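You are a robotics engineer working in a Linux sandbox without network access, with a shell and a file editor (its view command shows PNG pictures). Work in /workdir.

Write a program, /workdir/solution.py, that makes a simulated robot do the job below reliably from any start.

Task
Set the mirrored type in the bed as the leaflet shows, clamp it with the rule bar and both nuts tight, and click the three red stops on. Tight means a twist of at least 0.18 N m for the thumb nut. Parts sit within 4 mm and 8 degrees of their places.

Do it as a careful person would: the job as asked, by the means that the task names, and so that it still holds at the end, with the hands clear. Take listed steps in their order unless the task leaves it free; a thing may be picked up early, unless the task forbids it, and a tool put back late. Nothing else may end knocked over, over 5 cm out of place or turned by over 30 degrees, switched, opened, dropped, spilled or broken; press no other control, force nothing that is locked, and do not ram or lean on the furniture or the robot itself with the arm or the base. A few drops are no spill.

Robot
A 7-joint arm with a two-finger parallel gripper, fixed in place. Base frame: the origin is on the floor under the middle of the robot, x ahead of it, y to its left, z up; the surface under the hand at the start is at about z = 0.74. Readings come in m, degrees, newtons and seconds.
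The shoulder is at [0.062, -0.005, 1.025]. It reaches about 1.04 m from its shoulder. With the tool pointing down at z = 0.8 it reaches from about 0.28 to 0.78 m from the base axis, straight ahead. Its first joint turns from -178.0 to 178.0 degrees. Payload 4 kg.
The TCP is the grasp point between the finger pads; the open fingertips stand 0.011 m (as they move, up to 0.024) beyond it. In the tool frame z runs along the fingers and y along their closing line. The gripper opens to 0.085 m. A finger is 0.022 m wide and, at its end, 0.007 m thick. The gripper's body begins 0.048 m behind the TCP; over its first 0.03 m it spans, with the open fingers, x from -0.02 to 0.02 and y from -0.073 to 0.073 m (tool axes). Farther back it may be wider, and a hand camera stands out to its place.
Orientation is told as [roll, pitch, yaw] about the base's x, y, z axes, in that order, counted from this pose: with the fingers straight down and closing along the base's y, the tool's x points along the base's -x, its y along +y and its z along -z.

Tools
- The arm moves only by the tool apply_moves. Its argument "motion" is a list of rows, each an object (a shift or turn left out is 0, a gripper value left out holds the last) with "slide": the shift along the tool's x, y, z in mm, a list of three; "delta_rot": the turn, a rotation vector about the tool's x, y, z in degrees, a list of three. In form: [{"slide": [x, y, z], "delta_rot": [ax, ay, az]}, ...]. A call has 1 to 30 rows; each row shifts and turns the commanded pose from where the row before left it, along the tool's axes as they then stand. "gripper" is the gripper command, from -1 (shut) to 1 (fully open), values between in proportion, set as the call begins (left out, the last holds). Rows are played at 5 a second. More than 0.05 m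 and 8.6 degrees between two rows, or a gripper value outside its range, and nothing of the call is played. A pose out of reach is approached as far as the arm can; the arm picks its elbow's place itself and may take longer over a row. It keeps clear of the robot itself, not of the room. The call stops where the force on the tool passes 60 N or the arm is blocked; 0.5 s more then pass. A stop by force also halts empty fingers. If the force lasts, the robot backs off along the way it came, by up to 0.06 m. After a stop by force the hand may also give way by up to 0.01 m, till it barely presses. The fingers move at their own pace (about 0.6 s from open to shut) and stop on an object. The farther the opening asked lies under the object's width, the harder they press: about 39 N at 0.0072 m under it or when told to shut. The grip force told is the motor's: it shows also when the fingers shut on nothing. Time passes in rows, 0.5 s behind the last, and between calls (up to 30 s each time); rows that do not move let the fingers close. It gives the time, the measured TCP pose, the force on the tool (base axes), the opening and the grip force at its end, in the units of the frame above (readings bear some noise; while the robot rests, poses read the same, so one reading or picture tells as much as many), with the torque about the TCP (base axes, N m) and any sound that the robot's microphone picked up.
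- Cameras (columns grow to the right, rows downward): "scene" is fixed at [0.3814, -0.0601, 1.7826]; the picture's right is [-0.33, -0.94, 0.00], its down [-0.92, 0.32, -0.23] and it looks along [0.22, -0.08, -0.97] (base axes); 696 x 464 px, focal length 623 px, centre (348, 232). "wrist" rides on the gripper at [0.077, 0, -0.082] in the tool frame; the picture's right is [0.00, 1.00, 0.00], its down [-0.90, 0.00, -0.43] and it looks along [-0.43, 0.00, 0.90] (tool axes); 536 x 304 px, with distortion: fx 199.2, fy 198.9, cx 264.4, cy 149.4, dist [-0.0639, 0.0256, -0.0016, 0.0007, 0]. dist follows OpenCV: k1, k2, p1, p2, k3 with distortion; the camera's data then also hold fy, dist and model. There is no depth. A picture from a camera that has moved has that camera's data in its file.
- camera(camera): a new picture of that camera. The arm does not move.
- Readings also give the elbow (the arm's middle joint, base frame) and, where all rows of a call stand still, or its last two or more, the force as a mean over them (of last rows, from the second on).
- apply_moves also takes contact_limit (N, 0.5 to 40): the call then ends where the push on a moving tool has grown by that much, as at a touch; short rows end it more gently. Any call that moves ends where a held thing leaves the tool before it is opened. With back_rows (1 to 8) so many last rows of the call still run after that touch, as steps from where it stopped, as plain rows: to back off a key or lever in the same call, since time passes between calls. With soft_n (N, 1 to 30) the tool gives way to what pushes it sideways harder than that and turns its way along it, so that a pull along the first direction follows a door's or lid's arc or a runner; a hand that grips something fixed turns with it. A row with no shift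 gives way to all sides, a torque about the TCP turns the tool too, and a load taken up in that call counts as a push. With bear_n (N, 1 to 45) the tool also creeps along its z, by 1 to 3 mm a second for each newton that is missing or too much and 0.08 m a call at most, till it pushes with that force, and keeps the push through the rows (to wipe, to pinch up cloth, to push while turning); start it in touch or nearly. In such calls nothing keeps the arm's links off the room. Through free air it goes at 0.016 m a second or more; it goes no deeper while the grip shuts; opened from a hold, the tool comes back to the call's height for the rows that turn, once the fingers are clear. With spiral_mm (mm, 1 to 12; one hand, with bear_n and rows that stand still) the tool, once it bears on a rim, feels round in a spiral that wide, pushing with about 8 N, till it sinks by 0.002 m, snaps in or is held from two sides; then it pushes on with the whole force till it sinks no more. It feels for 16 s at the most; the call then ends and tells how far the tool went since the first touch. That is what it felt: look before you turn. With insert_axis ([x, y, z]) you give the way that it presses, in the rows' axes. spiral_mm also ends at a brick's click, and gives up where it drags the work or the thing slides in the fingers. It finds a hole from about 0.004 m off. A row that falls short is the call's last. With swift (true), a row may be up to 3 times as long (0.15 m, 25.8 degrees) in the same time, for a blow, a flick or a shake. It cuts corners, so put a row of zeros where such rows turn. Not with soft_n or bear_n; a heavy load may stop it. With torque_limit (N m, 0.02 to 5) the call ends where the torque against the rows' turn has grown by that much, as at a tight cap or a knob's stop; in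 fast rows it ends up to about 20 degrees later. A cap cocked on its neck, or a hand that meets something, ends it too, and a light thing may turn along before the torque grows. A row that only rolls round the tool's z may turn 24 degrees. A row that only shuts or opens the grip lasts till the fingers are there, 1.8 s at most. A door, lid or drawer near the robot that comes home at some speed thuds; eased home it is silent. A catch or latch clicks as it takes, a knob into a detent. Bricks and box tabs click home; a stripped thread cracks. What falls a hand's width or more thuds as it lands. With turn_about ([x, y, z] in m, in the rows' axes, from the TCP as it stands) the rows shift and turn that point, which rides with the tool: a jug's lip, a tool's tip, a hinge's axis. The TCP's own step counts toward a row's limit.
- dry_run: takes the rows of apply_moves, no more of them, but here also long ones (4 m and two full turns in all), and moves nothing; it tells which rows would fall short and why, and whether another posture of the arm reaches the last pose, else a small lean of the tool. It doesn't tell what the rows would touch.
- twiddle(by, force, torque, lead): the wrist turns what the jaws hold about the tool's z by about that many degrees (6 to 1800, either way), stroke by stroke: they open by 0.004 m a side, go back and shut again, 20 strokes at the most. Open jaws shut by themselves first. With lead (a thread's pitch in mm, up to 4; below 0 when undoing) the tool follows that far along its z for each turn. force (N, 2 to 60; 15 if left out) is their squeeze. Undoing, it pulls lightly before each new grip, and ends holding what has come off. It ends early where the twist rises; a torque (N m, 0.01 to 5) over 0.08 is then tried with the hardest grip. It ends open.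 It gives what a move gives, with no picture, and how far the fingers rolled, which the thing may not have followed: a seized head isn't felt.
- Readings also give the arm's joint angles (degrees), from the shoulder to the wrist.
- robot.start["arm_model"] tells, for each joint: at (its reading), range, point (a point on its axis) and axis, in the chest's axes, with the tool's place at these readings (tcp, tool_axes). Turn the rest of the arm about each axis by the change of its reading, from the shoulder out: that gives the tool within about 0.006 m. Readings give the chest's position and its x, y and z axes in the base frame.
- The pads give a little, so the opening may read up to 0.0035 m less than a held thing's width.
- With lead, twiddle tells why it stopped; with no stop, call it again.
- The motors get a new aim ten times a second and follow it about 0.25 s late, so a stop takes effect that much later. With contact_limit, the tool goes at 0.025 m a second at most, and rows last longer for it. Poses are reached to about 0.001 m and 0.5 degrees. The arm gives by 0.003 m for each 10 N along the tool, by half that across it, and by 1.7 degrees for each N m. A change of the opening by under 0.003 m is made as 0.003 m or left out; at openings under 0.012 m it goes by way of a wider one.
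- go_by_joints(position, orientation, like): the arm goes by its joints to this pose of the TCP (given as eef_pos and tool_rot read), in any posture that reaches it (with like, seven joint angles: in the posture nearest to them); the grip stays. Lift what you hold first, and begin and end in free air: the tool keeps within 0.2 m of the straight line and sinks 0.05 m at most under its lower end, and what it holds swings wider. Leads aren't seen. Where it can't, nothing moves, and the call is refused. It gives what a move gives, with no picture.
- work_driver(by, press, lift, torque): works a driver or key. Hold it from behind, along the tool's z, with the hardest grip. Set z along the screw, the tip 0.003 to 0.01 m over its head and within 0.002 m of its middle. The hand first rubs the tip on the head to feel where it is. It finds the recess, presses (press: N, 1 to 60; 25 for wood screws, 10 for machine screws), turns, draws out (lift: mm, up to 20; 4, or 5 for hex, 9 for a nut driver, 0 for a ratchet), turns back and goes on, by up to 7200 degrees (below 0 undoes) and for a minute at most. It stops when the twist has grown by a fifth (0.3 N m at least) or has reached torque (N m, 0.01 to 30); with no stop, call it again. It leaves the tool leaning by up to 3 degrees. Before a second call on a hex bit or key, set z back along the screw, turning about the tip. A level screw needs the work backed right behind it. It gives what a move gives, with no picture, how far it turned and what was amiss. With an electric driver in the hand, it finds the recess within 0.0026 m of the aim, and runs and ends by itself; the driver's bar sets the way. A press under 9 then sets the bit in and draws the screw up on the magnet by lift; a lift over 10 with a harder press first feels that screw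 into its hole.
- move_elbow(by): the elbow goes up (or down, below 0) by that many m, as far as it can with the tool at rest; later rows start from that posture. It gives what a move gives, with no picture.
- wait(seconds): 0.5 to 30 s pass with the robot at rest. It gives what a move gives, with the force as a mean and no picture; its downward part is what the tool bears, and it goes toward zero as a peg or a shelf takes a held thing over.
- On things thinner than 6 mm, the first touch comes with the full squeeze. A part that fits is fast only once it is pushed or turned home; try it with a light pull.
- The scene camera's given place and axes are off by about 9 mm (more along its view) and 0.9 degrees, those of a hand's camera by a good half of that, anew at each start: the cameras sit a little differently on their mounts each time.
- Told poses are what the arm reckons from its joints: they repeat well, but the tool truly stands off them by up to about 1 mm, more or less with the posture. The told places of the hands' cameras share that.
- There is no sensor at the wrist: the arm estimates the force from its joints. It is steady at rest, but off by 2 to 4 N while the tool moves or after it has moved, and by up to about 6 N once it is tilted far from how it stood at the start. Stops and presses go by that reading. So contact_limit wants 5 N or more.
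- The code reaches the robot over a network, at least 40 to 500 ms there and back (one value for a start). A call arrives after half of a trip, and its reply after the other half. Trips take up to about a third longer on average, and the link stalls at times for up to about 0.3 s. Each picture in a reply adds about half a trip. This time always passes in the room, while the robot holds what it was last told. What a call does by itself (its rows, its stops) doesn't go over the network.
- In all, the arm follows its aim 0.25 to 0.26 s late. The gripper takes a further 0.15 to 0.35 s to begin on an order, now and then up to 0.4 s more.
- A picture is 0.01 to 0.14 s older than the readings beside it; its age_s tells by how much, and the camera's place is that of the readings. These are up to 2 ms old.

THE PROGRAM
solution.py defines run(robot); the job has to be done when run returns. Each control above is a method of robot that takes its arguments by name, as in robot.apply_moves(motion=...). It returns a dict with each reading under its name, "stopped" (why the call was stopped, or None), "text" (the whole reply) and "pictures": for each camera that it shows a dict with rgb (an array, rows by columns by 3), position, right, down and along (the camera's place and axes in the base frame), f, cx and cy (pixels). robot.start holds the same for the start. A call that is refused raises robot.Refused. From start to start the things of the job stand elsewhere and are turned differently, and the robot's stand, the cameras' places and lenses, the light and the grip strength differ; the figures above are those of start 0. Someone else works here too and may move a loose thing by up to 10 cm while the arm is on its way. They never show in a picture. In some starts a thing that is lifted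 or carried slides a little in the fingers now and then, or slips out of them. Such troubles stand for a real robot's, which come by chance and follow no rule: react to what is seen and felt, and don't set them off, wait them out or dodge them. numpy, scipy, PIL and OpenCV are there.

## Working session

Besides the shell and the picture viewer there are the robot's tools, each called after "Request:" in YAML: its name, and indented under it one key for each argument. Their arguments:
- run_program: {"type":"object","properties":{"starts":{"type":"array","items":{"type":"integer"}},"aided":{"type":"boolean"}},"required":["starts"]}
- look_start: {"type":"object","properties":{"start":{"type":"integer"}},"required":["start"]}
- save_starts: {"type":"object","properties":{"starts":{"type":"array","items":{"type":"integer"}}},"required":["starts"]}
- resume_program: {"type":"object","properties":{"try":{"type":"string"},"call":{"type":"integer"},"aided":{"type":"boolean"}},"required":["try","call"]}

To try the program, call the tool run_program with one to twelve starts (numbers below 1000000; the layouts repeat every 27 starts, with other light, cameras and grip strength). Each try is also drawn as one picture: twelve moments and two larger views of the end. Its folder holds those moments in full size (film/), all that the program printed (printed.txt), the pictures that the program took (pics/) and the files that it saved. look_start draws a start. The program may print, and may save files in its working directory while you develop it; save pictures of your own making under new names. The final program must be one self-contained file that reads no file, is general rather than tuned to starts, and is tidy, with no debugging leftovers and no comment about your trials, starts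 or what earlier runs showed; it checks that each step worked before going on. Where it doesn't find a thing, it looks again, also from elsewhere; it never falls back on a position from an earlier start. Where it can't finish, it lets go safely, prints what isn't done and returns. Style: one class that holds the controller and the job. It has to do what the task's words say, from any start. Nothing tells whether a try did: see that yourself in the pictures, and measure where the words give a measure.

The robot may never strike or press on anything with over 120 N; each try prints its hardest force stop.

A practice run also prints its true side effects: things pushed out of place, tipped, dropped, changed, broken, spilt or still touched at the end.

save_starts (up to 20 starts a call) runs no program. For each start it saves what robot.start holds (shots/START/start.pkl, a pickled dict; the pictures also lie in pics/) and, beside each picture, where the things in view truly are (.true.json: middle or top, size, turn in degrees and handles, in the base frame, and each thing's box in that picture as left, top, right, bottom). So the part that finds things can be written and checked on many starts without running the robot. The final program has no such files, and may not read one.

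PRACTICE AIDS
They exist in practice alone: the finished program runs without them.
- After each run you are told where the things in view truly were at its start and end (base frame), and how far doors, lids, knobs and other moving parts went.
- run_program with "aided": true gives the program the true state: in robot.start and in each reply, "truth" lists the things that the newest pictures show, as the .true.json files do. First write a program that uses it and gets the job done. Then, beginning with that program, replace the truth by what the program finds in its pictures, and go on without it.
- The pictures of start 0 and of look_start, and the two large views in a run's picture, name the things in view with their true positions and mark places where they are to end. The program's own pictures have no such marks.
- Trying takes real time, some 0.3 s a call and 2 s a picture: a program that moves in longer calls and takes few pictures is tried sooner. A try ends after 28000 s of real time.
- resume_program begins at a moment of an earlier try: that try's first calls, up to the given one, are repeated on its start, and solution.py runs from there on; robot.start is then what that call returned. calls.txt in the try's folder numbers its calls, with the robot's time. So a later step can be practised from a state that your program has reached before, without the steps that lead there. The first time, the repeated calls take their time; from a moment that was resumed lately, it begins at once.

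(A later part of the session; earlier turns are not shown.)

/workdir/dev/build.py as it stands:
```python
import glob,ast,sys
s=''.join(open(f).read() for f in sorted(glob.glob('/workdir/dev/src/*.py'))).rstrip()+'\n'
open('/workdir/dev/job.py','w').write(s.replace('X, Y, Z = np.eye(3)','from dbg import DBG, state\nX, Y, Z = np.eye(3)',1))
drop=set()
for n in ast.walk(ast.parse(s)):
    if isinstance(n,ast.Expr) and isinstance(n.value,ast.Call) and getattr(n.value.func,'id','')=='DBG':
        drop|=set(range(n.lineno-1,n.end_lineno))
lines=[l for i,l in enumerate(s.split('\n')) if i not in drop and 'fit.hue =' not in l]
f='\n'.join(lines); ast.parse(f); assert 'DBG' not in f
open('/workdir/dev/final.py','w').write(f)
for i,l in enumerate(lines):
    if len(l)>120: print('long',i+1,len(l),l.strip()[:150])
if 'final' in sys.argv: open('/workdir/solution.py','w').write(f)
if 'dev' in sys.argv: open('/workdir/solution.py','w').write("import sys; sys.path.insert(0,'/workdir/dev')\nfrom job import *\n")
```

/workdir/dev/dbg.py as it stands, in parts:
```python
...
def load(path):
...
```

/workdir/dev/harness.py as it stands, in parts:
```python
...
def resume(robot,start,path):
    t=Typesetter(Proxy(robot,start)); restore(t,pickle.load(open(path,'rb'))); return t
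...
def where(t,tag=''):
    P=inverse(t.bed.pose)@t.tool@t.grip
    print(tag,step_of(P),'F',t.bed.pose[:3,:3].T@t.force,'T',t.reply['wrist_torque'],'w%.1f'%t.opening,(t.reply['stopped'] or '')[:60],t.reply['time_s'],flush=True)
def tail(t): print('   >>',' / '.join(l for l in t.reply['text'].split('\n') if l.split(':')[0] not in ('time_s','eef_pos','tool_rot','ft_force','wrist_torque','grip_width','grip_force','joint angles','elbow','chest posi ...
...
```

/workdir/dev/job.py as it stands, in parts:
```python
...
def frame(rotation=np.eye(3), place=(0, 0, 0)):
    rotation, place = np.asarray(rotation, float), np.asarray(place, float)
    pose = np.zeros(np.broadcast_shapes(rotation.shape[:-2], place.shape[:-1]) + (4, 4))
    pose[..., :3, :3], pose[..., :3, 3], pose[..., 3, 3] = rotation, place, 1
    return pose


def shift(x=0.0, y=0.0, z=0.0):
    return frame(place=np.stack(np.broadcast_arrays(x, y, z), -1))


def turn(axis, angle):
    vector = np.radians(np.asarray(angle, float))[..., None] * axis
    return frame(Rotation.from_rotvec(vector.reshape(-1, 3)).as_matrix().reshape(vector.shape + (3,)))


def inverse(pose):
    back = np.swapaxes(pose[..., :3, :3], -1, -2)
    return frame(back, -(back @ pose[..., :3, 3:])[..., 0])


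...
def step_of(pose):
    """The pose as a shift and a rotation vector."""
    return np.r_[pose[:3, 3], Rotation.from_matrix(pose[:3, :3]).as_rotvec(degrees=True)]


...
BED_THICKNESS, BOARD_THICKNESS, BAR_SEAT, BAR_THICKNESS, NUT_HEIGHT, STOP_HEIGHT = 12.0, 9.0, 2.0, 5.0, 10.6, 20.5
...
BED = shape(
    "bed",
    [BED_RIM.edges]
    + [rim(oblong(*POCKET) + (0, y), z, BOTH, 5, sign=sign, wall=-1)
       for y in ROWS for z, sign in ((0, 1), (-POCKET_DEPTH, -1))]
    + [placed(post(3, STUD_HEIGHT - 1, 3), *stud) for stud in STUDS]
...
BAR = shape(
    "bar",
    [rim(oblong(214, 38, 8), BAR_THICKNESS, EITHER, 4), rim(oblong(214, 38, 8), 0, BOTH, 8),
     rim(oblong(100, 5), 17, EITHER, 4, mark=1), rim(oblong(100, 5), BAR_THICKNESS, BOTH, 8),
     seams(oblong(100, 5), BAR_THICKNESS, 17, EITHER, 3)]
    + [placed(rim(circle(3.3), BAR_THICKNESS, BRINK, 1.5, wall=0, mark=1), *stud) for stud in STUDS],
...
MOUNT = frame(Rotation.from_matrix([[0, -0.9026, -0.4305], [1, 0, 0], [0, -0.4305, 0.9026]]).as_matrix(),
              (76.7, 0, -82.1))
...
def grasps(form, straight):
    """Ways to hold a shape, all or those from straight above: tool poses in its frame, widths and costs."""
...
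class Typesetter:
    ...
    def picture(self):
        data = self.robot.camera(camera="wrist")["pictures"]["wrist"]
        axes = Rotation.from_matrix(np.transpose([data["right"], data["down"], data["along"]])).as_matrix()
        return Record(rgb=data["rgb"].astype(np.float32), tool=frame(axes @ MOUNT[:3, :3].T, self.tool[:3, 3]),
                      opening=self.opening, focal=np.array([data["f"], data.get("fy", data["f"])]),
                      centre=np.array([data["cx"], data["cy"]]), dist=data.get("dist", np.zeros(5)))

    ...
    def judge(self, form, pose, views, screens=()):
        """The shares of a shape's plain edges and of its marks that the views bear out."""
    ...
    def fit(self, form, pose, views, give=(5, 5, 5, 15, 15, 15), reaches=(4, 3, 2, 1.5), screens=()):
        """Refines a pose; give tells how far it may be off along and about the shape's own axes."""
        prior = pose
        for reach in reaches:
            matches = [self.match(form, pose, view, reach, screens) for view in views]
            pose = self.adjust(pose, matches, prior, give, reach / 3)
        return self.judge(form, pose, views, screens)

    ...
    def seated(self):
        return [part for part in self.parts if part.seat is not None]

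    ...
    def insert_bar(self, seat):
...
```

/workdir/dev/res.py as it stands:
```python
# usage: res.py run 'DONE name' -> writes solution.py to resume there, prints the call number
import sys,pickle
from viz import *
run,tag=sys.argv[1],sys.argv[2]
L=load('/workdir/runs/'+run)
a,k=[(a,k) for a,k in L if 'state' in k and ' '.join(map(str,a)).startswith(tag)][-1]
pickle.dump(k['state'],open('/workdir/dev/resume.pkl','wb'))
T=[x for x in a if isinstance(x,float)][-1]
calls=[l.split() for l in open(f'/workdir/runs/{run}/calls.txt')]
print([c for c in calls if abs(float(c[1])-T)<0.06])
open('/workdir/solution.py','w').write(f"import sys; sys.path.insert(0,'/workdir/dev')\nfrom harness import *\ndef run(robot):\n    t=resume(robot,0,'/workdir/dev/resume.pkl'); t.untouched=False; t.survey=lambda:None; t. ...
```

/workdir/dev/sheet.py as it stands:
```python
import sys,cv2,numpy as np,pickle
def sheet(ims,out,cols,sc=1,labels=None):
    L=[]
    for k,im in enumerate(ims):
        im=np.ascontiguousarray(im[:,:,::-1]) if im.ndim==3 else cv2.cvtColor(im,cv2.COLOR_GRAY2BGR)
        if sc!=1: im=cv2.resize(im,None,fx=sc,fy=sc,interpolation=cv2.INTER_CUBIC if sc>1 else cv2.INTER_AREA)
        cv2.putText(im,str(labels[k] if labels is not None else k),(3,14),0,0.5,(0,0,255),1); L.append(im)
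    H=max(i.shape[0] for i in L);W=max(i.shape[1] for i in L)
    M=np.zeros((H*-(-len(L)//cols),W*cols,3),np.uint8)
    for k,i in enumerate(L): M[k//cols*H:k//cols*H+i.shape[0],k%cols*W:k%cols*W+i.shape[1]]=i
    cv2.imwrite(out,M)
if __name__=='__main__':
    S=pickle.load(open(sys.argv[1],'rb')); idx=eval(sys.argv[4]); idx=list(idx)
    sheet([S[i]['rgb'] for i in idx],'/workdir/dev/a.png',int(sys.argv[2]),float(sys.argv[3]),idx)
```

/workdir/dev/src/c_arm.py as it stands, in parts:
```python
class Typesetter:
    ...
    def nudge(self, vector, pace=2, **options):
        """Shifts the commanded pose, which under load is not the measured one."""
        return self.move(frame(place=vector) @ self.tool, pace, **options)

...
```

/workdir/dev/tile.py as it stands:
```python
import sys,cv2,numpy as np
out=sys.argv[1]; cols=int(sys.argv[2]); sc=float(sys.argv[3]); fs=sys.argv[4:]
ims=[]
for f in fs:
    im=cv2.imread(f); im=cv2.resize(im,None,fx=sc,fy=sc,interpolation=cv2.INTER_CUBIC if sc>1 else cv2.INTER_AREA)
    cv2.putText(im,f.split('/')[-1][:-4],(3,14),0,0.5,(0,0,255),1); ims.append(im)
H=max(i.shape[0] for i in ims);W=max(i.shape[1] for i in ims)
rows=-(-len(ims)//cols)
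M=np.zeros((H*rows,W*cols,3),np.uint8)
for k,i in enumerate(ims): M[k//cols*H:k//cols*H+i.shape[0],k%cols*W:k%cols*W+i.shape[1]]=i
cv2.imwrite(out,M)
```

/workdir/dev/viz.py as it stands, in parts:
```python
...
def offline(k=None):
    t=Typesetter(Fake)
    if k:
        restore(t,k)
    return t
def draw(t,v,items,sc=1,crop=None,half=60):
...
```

View /workdir/dev/a.png

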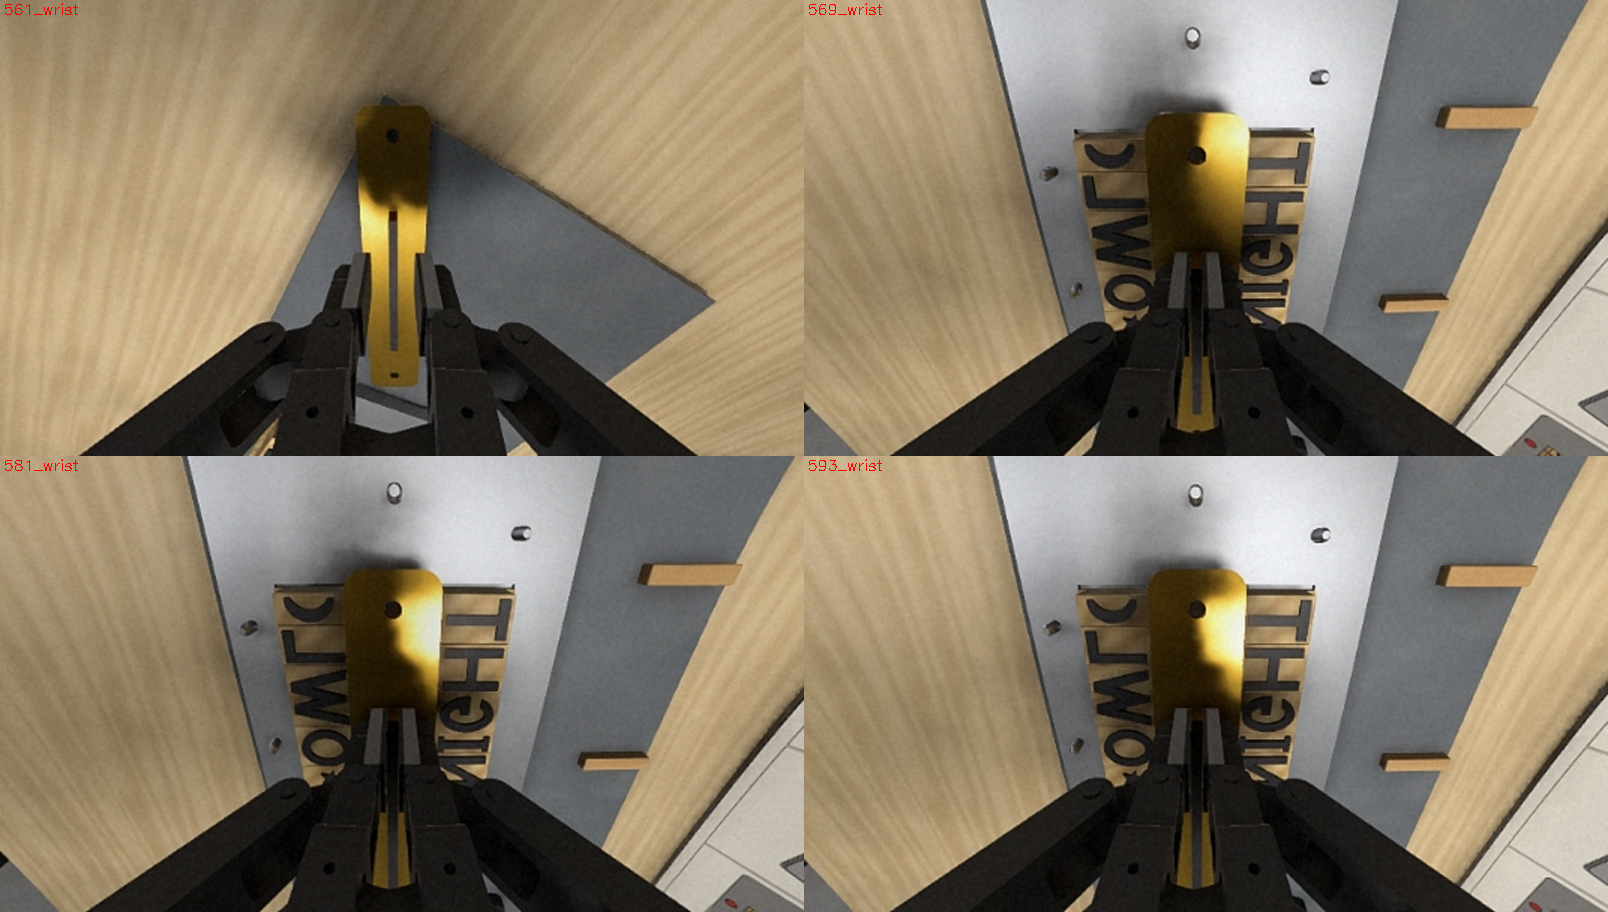

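```bash
cd /workdir/dev; python build.py dev >/dev/null; python res.py 026_start191 'DONE moon'; cat > /workdir/solution.py <<'EOF'
import sys; sys.path.insert(0,'/workdir/dev')
from harness import *
import dbg; dbg.QUIET=False
def run(robot):
    t=resume(robot,0,'/workdir/dev/resume.pkl'); t.untouched=False
    t.held=t.bar; t.held_width=5
    seat=shift(z=BAR_SEAT)
    g=grasps(BAR,True)[0]
    best=None
    v=t.picture()
    for p in g.poses:
        t.grip=inverse(p)
        f=t.judge(BAR,v.tool@t.grip,[v])
        if best is None or f.proof>best[0]: best=(f.proof,t.grip)
    t.grip=best[1]; print(best[0], step_of(t.grip))
    if (inverse(t.bed.pose)@t.tool@t.grip)[0,0]<0: seat=seat@turn(Z,180)
    where(t,'start')
    for k in range(2):
        r=t.insert_bar(seat); where(t,f'after {r}'); tail(t)
        if r: break
        t.picture()
        t.nudge(20*Z,5)
EOF
grep -n 'rule bar\|held\|lowered\|^bed' ../runs/026_start191/dbg.txt | sed 's/np.float[0-9]*//g; s/array//' | cut -c1-160 | sed -n '28,50p'
```

```text
[['444', '658.9', 's', 'apply_moves']]
109:lowered 0.2 [ 0.18  0.27 -0.22  0.24  0.05 -0.29] [0.3 0.8 0.7]
116:held [ 0.1  -0.25 -0.92 -0.9   0.65  0.27] L [553.  409.  789.5] y-60 t1 p5.7 s0.77 m0.70 n103
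120:held [ 0.22  0.03 -0.2   0.03  1.26 -0.04] L [566.1 154.4 795.4] y-91 t1 p5.0 s0.71 m0.68 n97
121:bed [ 0.25 -0.17  0.19  0.    0.   -0.02] 0.75 185
122:lowered -0.7 [ 0.79 -0.34  0.71 -0.21  0.14  0.14] [0.9 0.3 0.5]
128:held [-0.09 -0.09 -0.1   0.04 -0.08  0.04] moon [567.2 172.5 795.1] y-91 t0 p5.8 s0.79 m0.75 n95
129:bed [ 0.07 -0.24  0.09 -0.    0.   -0.03] 0.73 196
130:lowered 2.8 [-0.53 -0.78 -2.8   0.13  0.11  0.04] [0.8 0.5 1.3]
131:spiral [ 0.17 -0.39  1.    0.03  0.11 -0.26] stopped in row 3: it sank and bears again, or is held from two sides; the commanded pose is now the measured on
135:bed [ 0.33  0.37 -0.17  0.04 -0.08  0.02] 0.81 564
146:regrasp rule bar ((4.0), 5, (18.0), ([568., 349., 749.]), (0.0))
147:hover rule bar [ 2.35 -0.05  0.51 -0.19  0.12 -0.1 ] 0 bar [805.7 205.9 748.9] y87 t0 p7.8 s0.80 m0.82 n180
149:held [-0.33 -0.1   0.99  0.08 -1.91 -0.45] bar [569.4 349.8 787.9] y119 t2 p6.6 s0.79 m0.72 n133
151:hover rule bar [ 0.33 -0.15  0.55  0.42  0.3  -0.09] 0 bar [567.8 349.8 757.8] y120 t1 p8.8 s0.89 m0.89 n170
153:held [-0.02  0.1  -3.37 -0.01 -0.2  -0.42] bar [602.  124.3 794.7] y-91 t0 p6.5 s0.77 m0.79 n138
154:bed [-0.35 -0.04  0.06 -0.    0.    0.04] 0.78 113
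155:lowered 0.0 [-0.19  0.06 -0.02  0.06  0.05 -0.02] [-1.   0.4 -0.3]
156:held [ 0.25 -0.06  0.12  0.    0.02 -0.01] bar [602.9 123.5 771.6] y-90 t0 p5.7 s0.70 m0.67 n140
157:sits rule bar [ 0.06 -0.43 -0.3   0.39  0.08  0.01] bar [602.4 123.7 771.2] y-90 t0 p7.2 s0.80 m0.85 n156
158:DONE rule bar 737.3
161:held [-0.29 -0.03 -0.26  0.    0.21  0.  ] nut [602.2  32.4 798.6] y-76 t0 p4.6 s0.71 m0.56 n80
162:bed [ 0.06  0.43 -0.06  0.    0.    0.02] 0.77 58
163:lowered 1.3 [-0.14 -0.   -1.34  0.29  0.14  0.25] [-0.1  1.5  2.6]
```

Request:
resume_program:
  try: "025_start191"
  call: 522

```text
start 191: the program ran to its end; ended at 838 s after 25 calls; force stops 0; side effects: rule bar is still touched; picture: runs/031_start191/film.png
truly, at the start (base frame, m): type bed middle [0.603, 0.125, 0.764], turned -90.0 degrees; letter n block middle [0.646, 0.345, 0.761], turned -90.0 degrees; letter i block middle [0.573, 0.305, 0.761], turned -2.0 degrees; letter g block middle [0.735, -0.211, 0.757], turned -37.0 degrees; letter h block middle [0.707, 0.345, 0.761], turned 18.0 degrees; letter t block middle [0.646, 0.29, 0.761], turned 90.0 degrees; star block middle [0.765, -0.031, 0.761], turned 63.0 degrees; letter o block middle [0.551, 0.463, 0.757], turned -44.0 degrees; letter w block middle [0.764, 0.418, 0.761], turned -78.0 degrees; letter l block middle [0.653, 0.426, 0.761], turned -117.0 degrees; moon block middle [0.519, 0.293, 0.761], turned 76.0 degrees; brass rule bar middle [0.805, 0.207, 0.749], turned -92.0 degrees; thumb nut middle [0.595, -0.066, 0.754], turned 140.0 degrees; thumb nut middle [0.691, -0.109, 0.754], turned -179.0 degrees; lay stop middle [0.522, -0.11, 0.756], turned 103.0 degrees; lay stop middle [0.658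, -0.19, 0.756], turned 102.0 degrees
truly, at the end (base frame, m): type bed middle [0.603, 0.124, 0.764], turned -90.0 degrees; letter n block middle [0.639, 0.081, 0.769], turned 90.0 degrees; letter i block middle [0.639, 0.101, 0.769], turned -90.0 degrees; letter g block middle [0.639, 0.119, 0.769], turned -90.0 degrees; letter h block middle [0.639, 0.144, 0.769], turned -90.0 degrees; letter t block middle [0.639, 0.167, 0.769], turned -90.0 degrees; star block middle [0.566, 0.076, 0.769], turned -90.0 degrees; letter o block middle [0.566, 0.098, 0.769], turned 90.0 degrees; letter w block middle [0.566, 0.129, 0.769], turned -90.0 degrees; letter l block middle [0.565, 0.155, 0.771], turned -90.0 degrees; moon block middle [0.565, 0.173, 0.771], turned -90.0 degrees; brass rule bar middle [0.598, 0.084, 0.798], turned 89.0 degrees; thumb nut middle [0.595, -0.066, 0.754], turned 140.0 degrees; thumb nut middle [0.691, -0.109, 0.754], turned -179.0 degrees; lay stop middle [0.522, -0.11, 0.756], turned 103.0 degrees; lay stop middle [0.658, -0.19, 0.756], turned 103.0 degrees
3.273227548387935 [  -3.     -0.     31.11 -180.     -0.     -0.  ]
start [  2.92   0.77  30.18   0.11  -0.61 179.9 ] F [-0.11  0.8  -4.5 ] T [0.22, 0.37, 0.15] w4.8  778.0
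held [-0.04 -0.09  0.19  0.04  0.32 -0.34] bar [602.4 123.9 799.6] y89 t1 p3.5 s0.53 m0.52 n136
bed [ 0.21  0.17 -0.03 -0.   -0.   -0.  ] 0.78 112
lowered 6.1 [ 0.84  0.19 -6.09 -0.05 -0.25  0.03] [-0.6  1.2 -3.5]
spiral [-1.66 -1.8  -5.9  -0.35 -0.55  1.13] None
after False [   1.67   -1.86    7.88    0.39    0.08 -179.93] F [-1.73  4.09  4.5 ] T [-0.38, 0.53, -0.14] w5.3  807.0
   >> 
held [-0.04  0.08 -3.92 -0.01 -0.13 -0.15] bar [602.5 124.6 795.6] y89 t0 p3.1 s0.49 m0.52 n140
bed [-0.1   0.   -0.06 -0.   -0.   -0.02] 0.77 111
lowered 2.0 [-0.14  0.61 -2.01 -0.16 -0.41 -0.13] [-0.3  1.3  2.5]
spiral [-4.94 -0.19 -2.22 -0.87 -0.59 -2.94] None
after False [  4.15  -1.46   4.    -0.65   0.22 179.62] F [0.86 5.21 3.4 ] T [-0.22, 0.25, 0.08] w5.3  835.4
   >>
```

```bash
cd /workdir/dev; python tile.py a.png 3 1.0 ../runs/025_start191/pics/{408,411,415,419,428,438,442,451,460,468,479,483,492,504,507,510,514,519}_wrist.png; cat viz.py
```

```text
import sys; sys.path.insert(0,'/workdir/dev')
from job import *
from dbg import *
from sheet import sheet
import pickle
class Fake:
    start=pickle.load(open('/workdir/shots/0/start.pkl','rb'))
    class Refused(Exception): pass
def offline(k=None):
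    t=Typesetter(Fake)
    if k:
        restore(t,k)
    return t
def draw(t,v,items,sc=1,crop=None,half=60):
    im=np.clip(v.rgb,0,255).astype(np.uint8); o=np.zeros(2)
    if crop is not None:
        c=t.in_sight(v,np.array([crop],float))[0][0]; o=np.round(c-half)
        im=cv2.warpAffine(im,np.float32([[1,0,-o[0]],[0,1,-o[1]]]),(2*half,2*half))
    im=cv2.resize(im,None,fx=sc,fy=sc,interpolation=cv2.INTER_CUBIC)
    for form,pose in items:
        cam=v.tool@t.mount
        e=form.edges[showing(form,(inverse(pose)@cam)[:3,3])]
        at,seen=t.in_sight(v,carried(pose,e[:,AT]))
        for p,m in zip((at[seen]-o+.5)*sc-.5,e[seen,MARK]):
            cv2.circle(im,(int(p[0]*16),int(p[1]*16)),8 if sc<3 else 16,(0,255,255) if m else (0,255,0),-1,cv2.LINE_AA,4)
    return im
import dbg; dbg.SAVE=False; dbg.QUIET=False
FORM={**BLOCKS,'bar':BAR,'nut':NUT,'stop':STOP,'bed':BED}
```

View /workdir/dev/a.png

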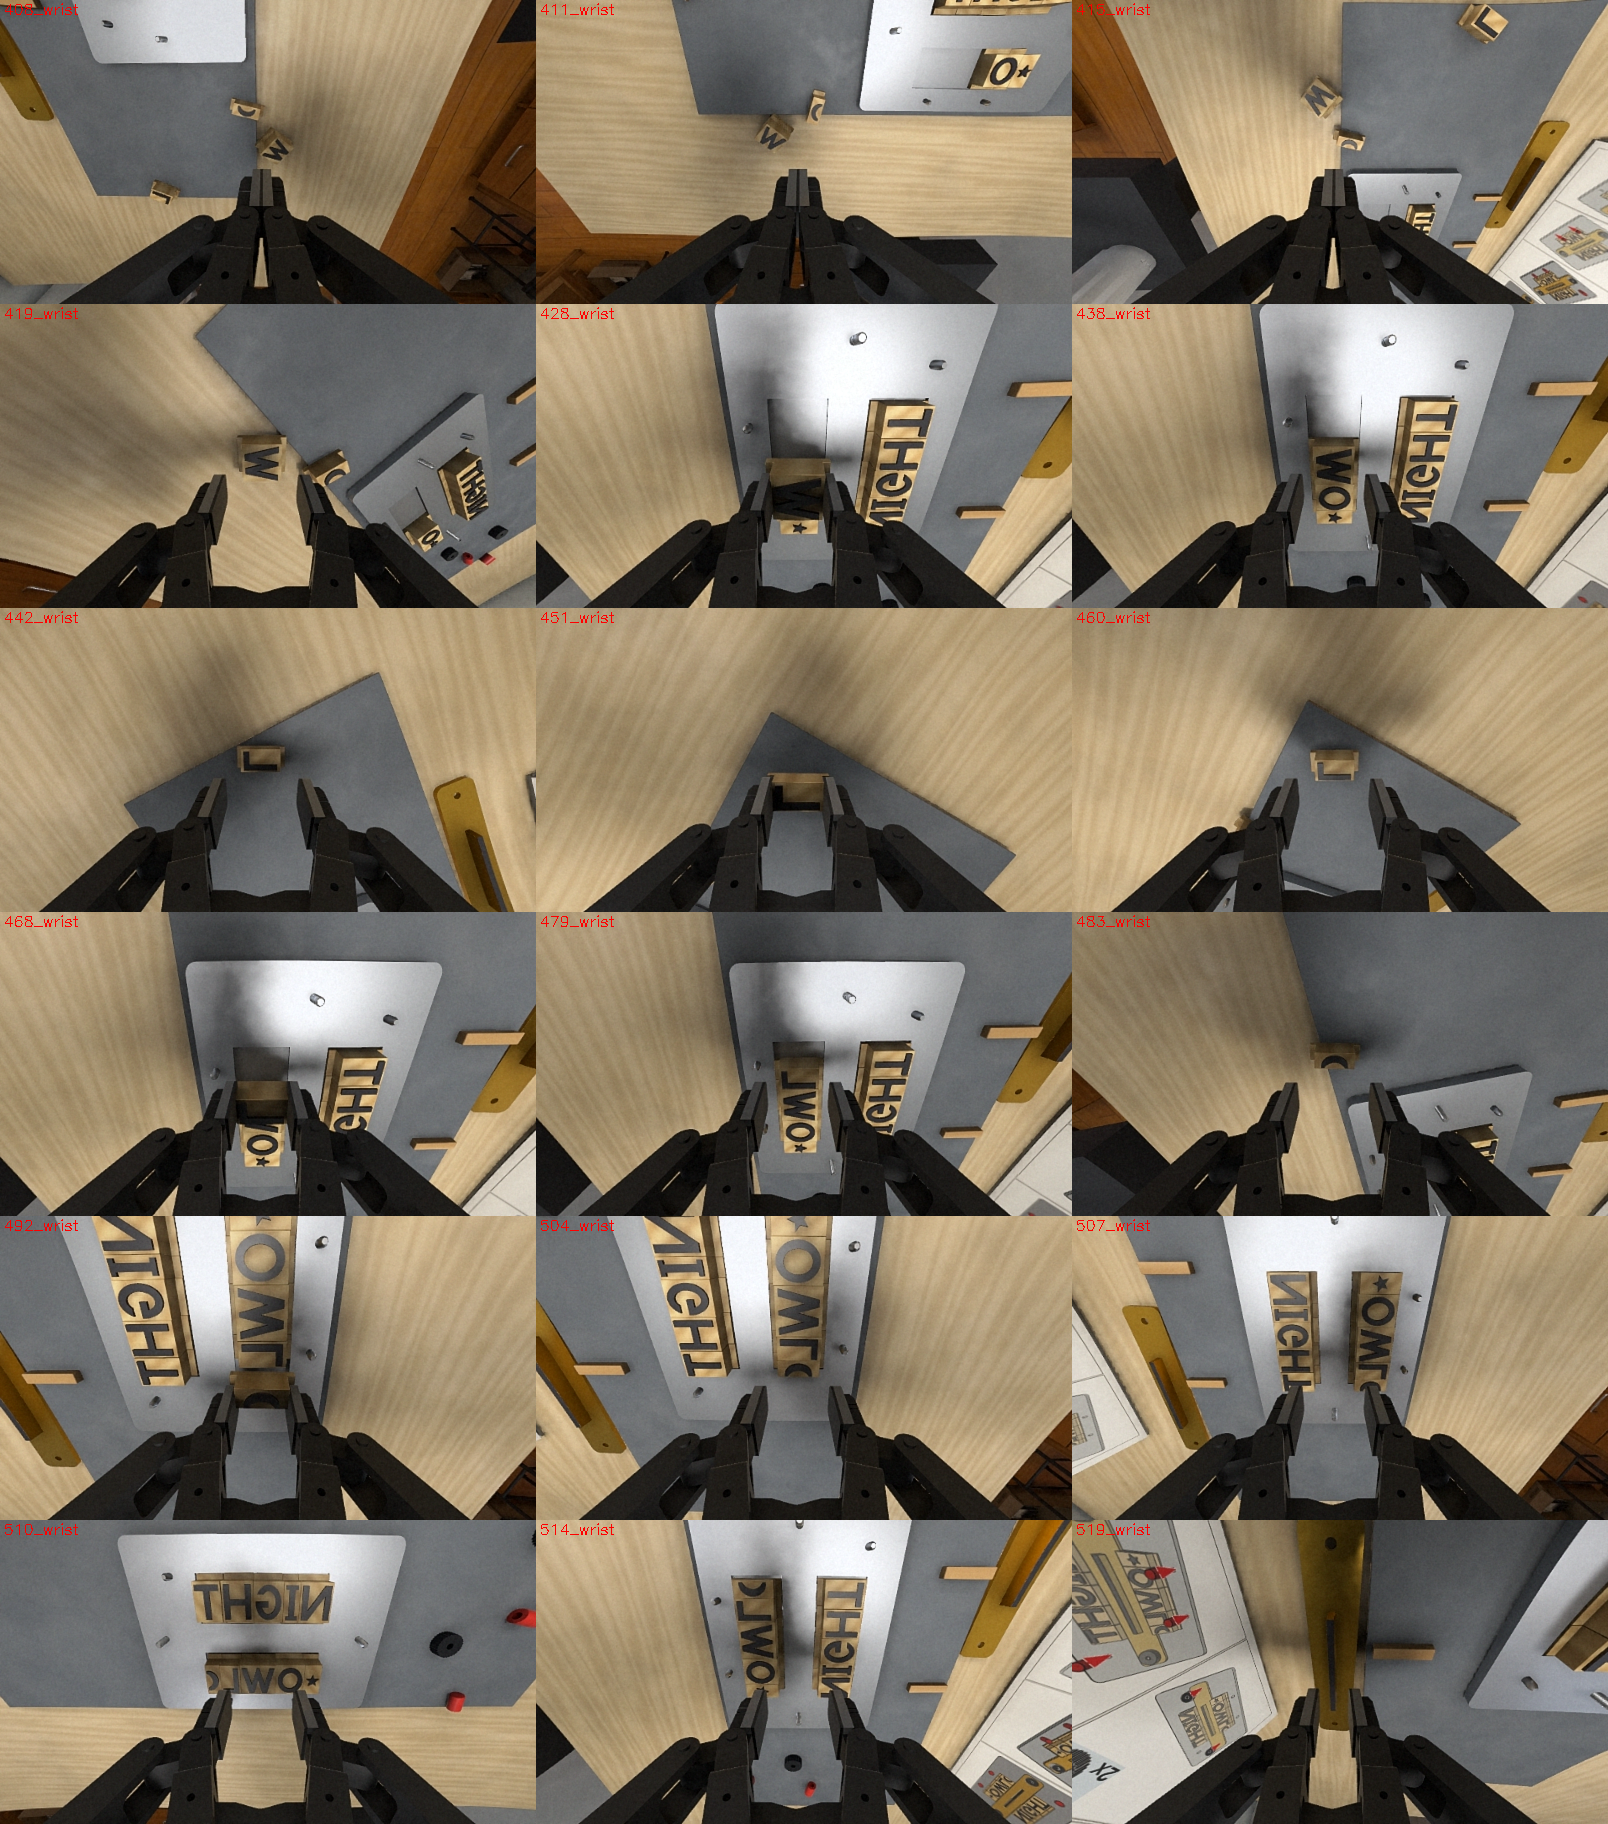

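```bash
cd /workdir/dev; cat > fromfile.py <<'EOF'
from viz import *
import json
def view_of(path,opening=40):
    d=json.load(open(path+'_wrist.json')); rgb=cv2.imread(path+'_wrist.png')[...,::-1].astype(np.float32)
    axes=Rotation.from_matrix(np.transpose([d['right'],d['down'],d['along']])).as_matrix()
    R=axes@MOUNT[:3,:3].T
    return Record(rgb=rgb,tool=frame(R,1000*np.array(d['position'])-R@MOUNT[:3,3]),opening=opening,focal=np.array([d['f'],d['fy']]),centre=np.array([d['cx'],d['cy']]),dist=d['dist'])
EOF
cat > w6.py <<'EOF'
from fromfile import *
t=offline(pickle.load(open('resume.pkl','rb')))
V={n:view_of(f'../runs/025_start191/pics/{n}',40) for n in (438,468,479,492,504,507,510,514)}
for name,sets in (('W',([438],[507,510,514])),('L',([479],[492],[504],[507,510,514])),('moon',([504],[507,510,514])),('T',([507,510,514],)),('O',([507,510,514],))):
    part=[p for p in t.parts if p.name==name][0]
    for s in sets:
        vs=[V[n] for n in s]
        bed=t.fit(BED,t.bed.pose,vs,(2,2,.5,.2,.2,1),screens=t.seated()).pose
        pose=bed@part.seat
        others=[o for o in t.seated() if o is not part and not (name=='L' and o.name=='moon' and s[0]<500) and not (name=='W' and s[0]<450 and o.name in ('L','moon'))]
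        out=[]
        for g in (frame(),shift(0,-1,2)@turn(X,-5.5),shift(0,1,2)@turn(X,5.5)):
            f=t.fit(part.form,pose@g,vs,(1.5,1.5,1,3,3,3),screens=others)
            out.append(f'{step_of(inverse(pose)@f.pose).round(1)} p{f.proof:.1f} s{f.share:.2f}')
        print(name,s,*out,sep='\n    ')
EOF
python w6.py
```

```text
W
    [438]
    [-0.  -0.2  0.7  0.8 -0.3 -0.2] p6.8 s0.72
    [-0.5 -0.4  1.7  0.  -0.4 -0.4] p6.8 s0.71
    [-0.4 -0.   1.5  1.3 -0.3 -0.1] p6.8 s0.71
W
    [507, 510, 514]
    [-0.1 -0.2 -0.6  1.1  0.7 -0.5] p10.5 s0.69
    [-0.1 -0.3 -0.3  0.7  0.7 -0.5] p10.5 s0.69
    [-0.1 -0.1 -0.4  1.4  0.7 -0.4] p10.5 s0.69
L
    [479]
    [ 0.2 -0.1  0.5  0.5 -1.3  0.4] p5.8 s0.74
    [-0.4 -0.3  1.6 -0.2 -1.9  0.2] p5.8 s0.73
    [-0.3  0.1  1.6  1.2 -1.9  0.7] p5.8 s0.73
L
    [492]
    [ 0.8  0.   0.5  0.9 -1.1 -0.2] p5.4 s0.75
    [ 1.4 -0.1  1.8  0.  -0.9  0. ] p5.5 s0.75
    [ 1.3  0.2  1.6  1.3 -1.1 -0.4] p5.5 s0.75
L
    [504]
    [ 1.1 -0.   0.2  1.  -1.6 -0.8] p4.9 s0.70
    [ 1.  -0.2  1.8  0.2  0.1 -0.6] p4.9 s0.70
    [ 1.3  0.2  1.6  1.6 -0.7 -0.9] p4.9 s0.70
L
    [507, 510, 514]
    [ 0.2 -0.3 -0.3  1.1  0.1 -0.1] p8.6 s0.73
    [ 0.1 -0.5 -0.1  0.3  0.4 -0. ] p8.5 s0.72
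    [ 0.   0.1 -0.1  2.2  0.5 -0.3] p8.4 s0.71
moon
    [504]
    [ 0.1  0.1  0.1  0.7  0.5 -1.5] p4.3 s0.69
    [ 0.6 -0.3  1.5 -0.5  1.  -1. ] p4.3 s0.67
    [ 0.7  0.4  1.5  1.8  0.9 -1.9] p4.1 s0.66
moon
    [507, 510, 514]
    [-0.1 -0.1 -0.5  0.7  0.6 -0. ] p8.1 s0.74
    [-0.1 -0.2 -0.2  0.1  0.5  0.2] p7.9 s0.73
    [-0.1  0.1 -0.3  1.2  0.7 -0.1] p8.0 s0.73
T
    [507, 510, 514]
    [-1.  -0.2 -0.5 -1.   0.9 -0.1] p10.8 s0.79
    [-1.  -0.3 -0.3 -1.2  0.9 -0.1] p10.7 s0.78
    [ 0.2 -0.  -0.2 -0.4 -2.1 -0.3] p10.6 s0.78
O
    [507, 510, 514]
    [ 0.8 -0.2 -0.6  0.1 -1.3  1. ] p10.6 s0.75
    [ 0.8 -0.3 -0.5 -0.2 -1.3  1. ] p10.7 s0.74
    [ 0.9 -0.1 -0.4  0.4 -1.6  0.9] p10.6 s0.73
```

```bash
cd /workdir/dev; cat > w7.py <<'EOF'
from fromfile import *
t=offline(pickle.load(open('resume.pkl','rb')))
ims=[]
for n in (569,581,635,646):
    v=view_of(f'../runs/025_start191/pics/{n}',4.8)
    res=[]
    for z in np.arange(28,46,2):
        for x in (-4,0,4):
            g=shift(x,0,z)@turn(X,180)
            f=t.fit(BAR,v.tool@g,[v],(2,0.3,0.7,0.3,1.7,0.3))
            res.append((f.proof,f.share,step_of(inverse(v.tool)@f.pose@turn(X,180)).round(1),f.pose))
    res.sort(key=lambda r:-r[0])
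    print(n)
    for r in res[:12:2]: print('  %.1f %.2f'%r[:2],r[2])
    ims.append(draw(t,v,[(BAR,res[0][3])],3)[150:912,500:1100])
cv2.imwrite('a.png',np.hstack(ims)[...,::-1])
EOF
python w7.py
```

```text
569
  3.3 0.50 [-4.1  0.  31.7 -0.   0.5  0.3]
  3.3 0.51 [-3.6  0.  30.2 -0.  -0.9  0.2]
  3.2 0.49 [ 3.   0.1 33.2 -0.   2.   0.3]
  3.1 0.49 [ 2.9  0.1 31.7 -0.   0.6  0.3]
  2.8 0.47 [ 3.   0.1 30.2 -0.  -0.8  0.2]
  2.5 0.44 [ 2.9  0.1 28.9  0.  -1.   0.2]
581
  3.2 0.50 [-3.4 -0.  32.2 -0.  -1.3  0.2]
  3.1 0.49 [-3.6 -0.1 30.6  0.  -1.6  0.1]
  3.0 0.48 [ 3.5 -0.  32.4  0.  -0.4  0.3]
  2.9 0.47 [ 3.5  0.1 34.  -0.  -0.1  0.4]
  2.8 0.46 [ 3.4 -0.  30.7  0.1 -1.5  0.3]
  2.7 0.45 [ 3.1  0.1 35.5 -0.  -0.1  0.4]
635
  3.4 0.51 [-3.3 -0.  35.5 -0.  -0.6  0.4]
  3.1 0.49 [-3.5 -0.  34.1 -0.  -0.3  0.3]
  3.0 0.48 [ 3.1  0.1 33.8 -0.  -1.4  0.3]
  2.8 0.46 [ 0.2 -0.  32.4 -0.  -0.6  0.1]
  2.7 0.45 [ 0.2  0.  33.8 -0.  -0.4  0.2]
  2.5 0.45 [-3.8 -0.2 28.6  0.  -2.1  0. ]
646
  3.6 0.52 [-3.  -0.  33.7 -0.  -1.3  0.3]
  3.3 0.50 [-2.9 -0.  35.8 -0.   0.3  0.4]
  3.2 0.50 [-0.6 -0.  34.2 -0.   0.2  0.3]
  3.1 0.48 [-0.5  0.  35.4 -0.  -0.5  0.4]
  2.9 0.47 [ 3.3  0.1 35.6 -0.   0.6  0.4]
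  2.7 0.46 [-3.1 -0.1 37.  -0.   0.1  0.4]
```

View /workdir/dev/a.png

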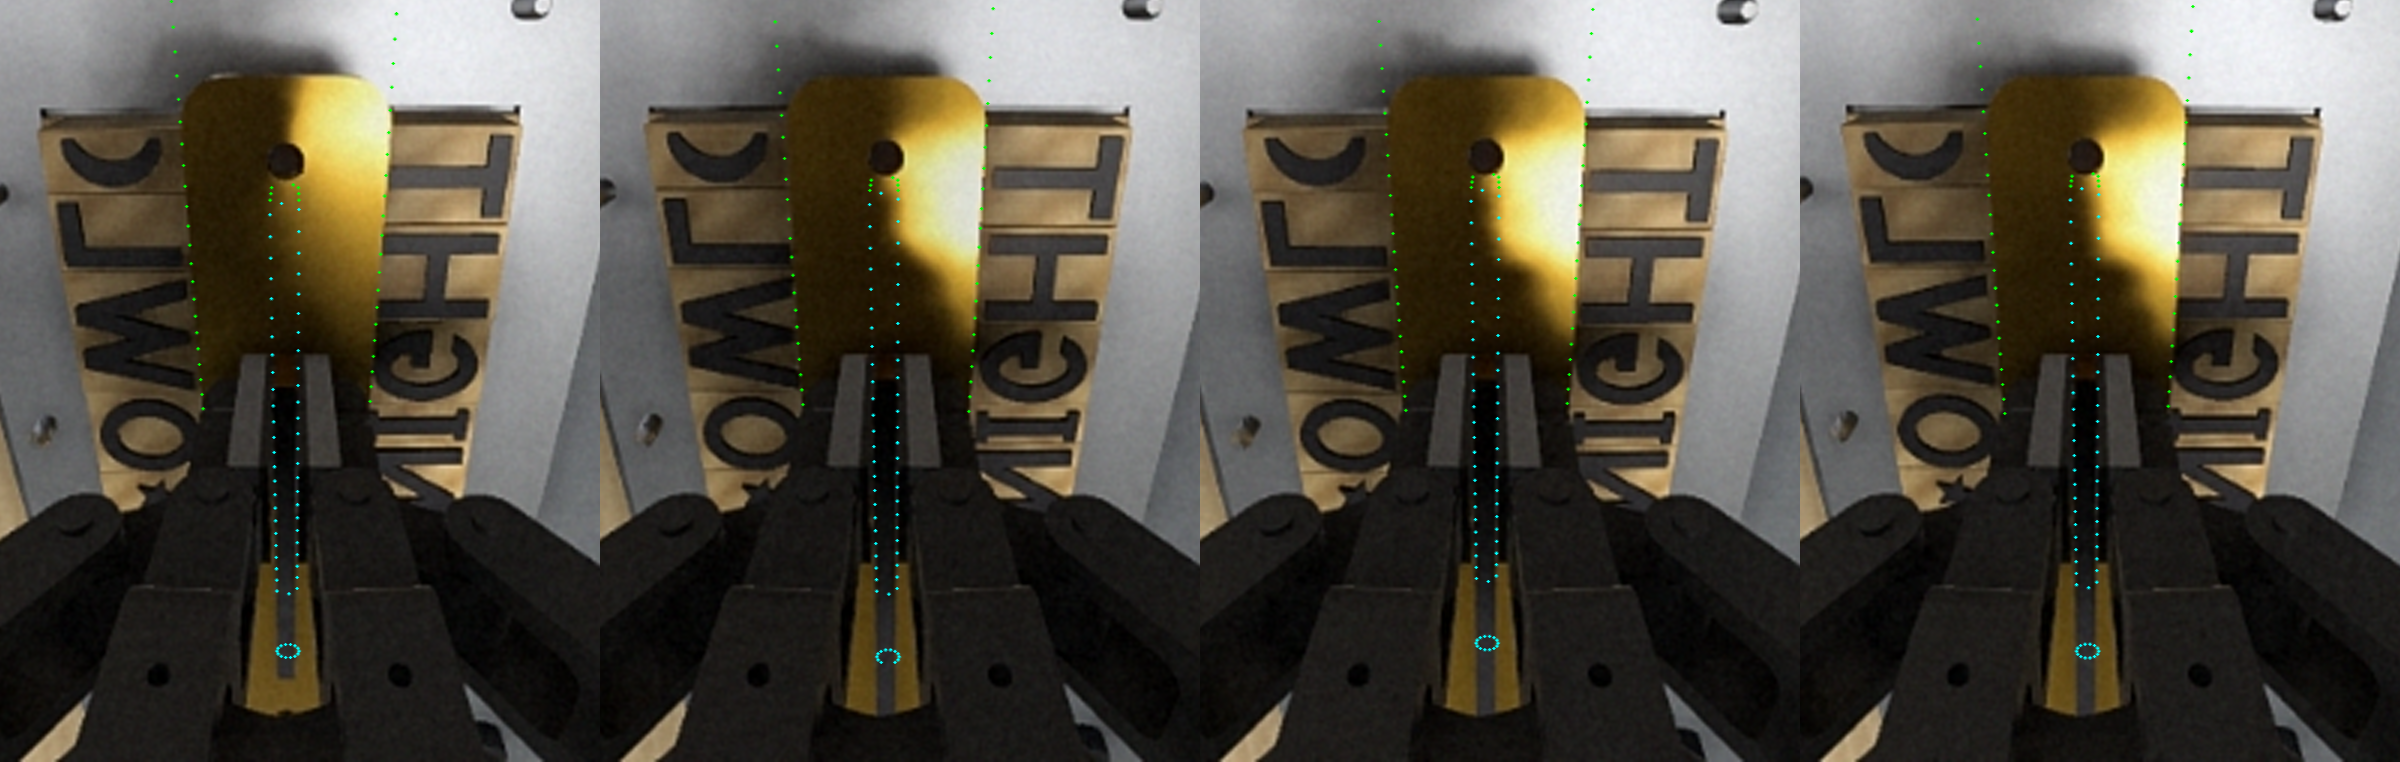

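```bash
cd /workdir/dev; python tile.py a.png 3 1.0 ../runs/025_start191/pics/{519,529,540,550,553,557,561,605,614,622,659,668}_wrist.png
```

```text
(no output)
```

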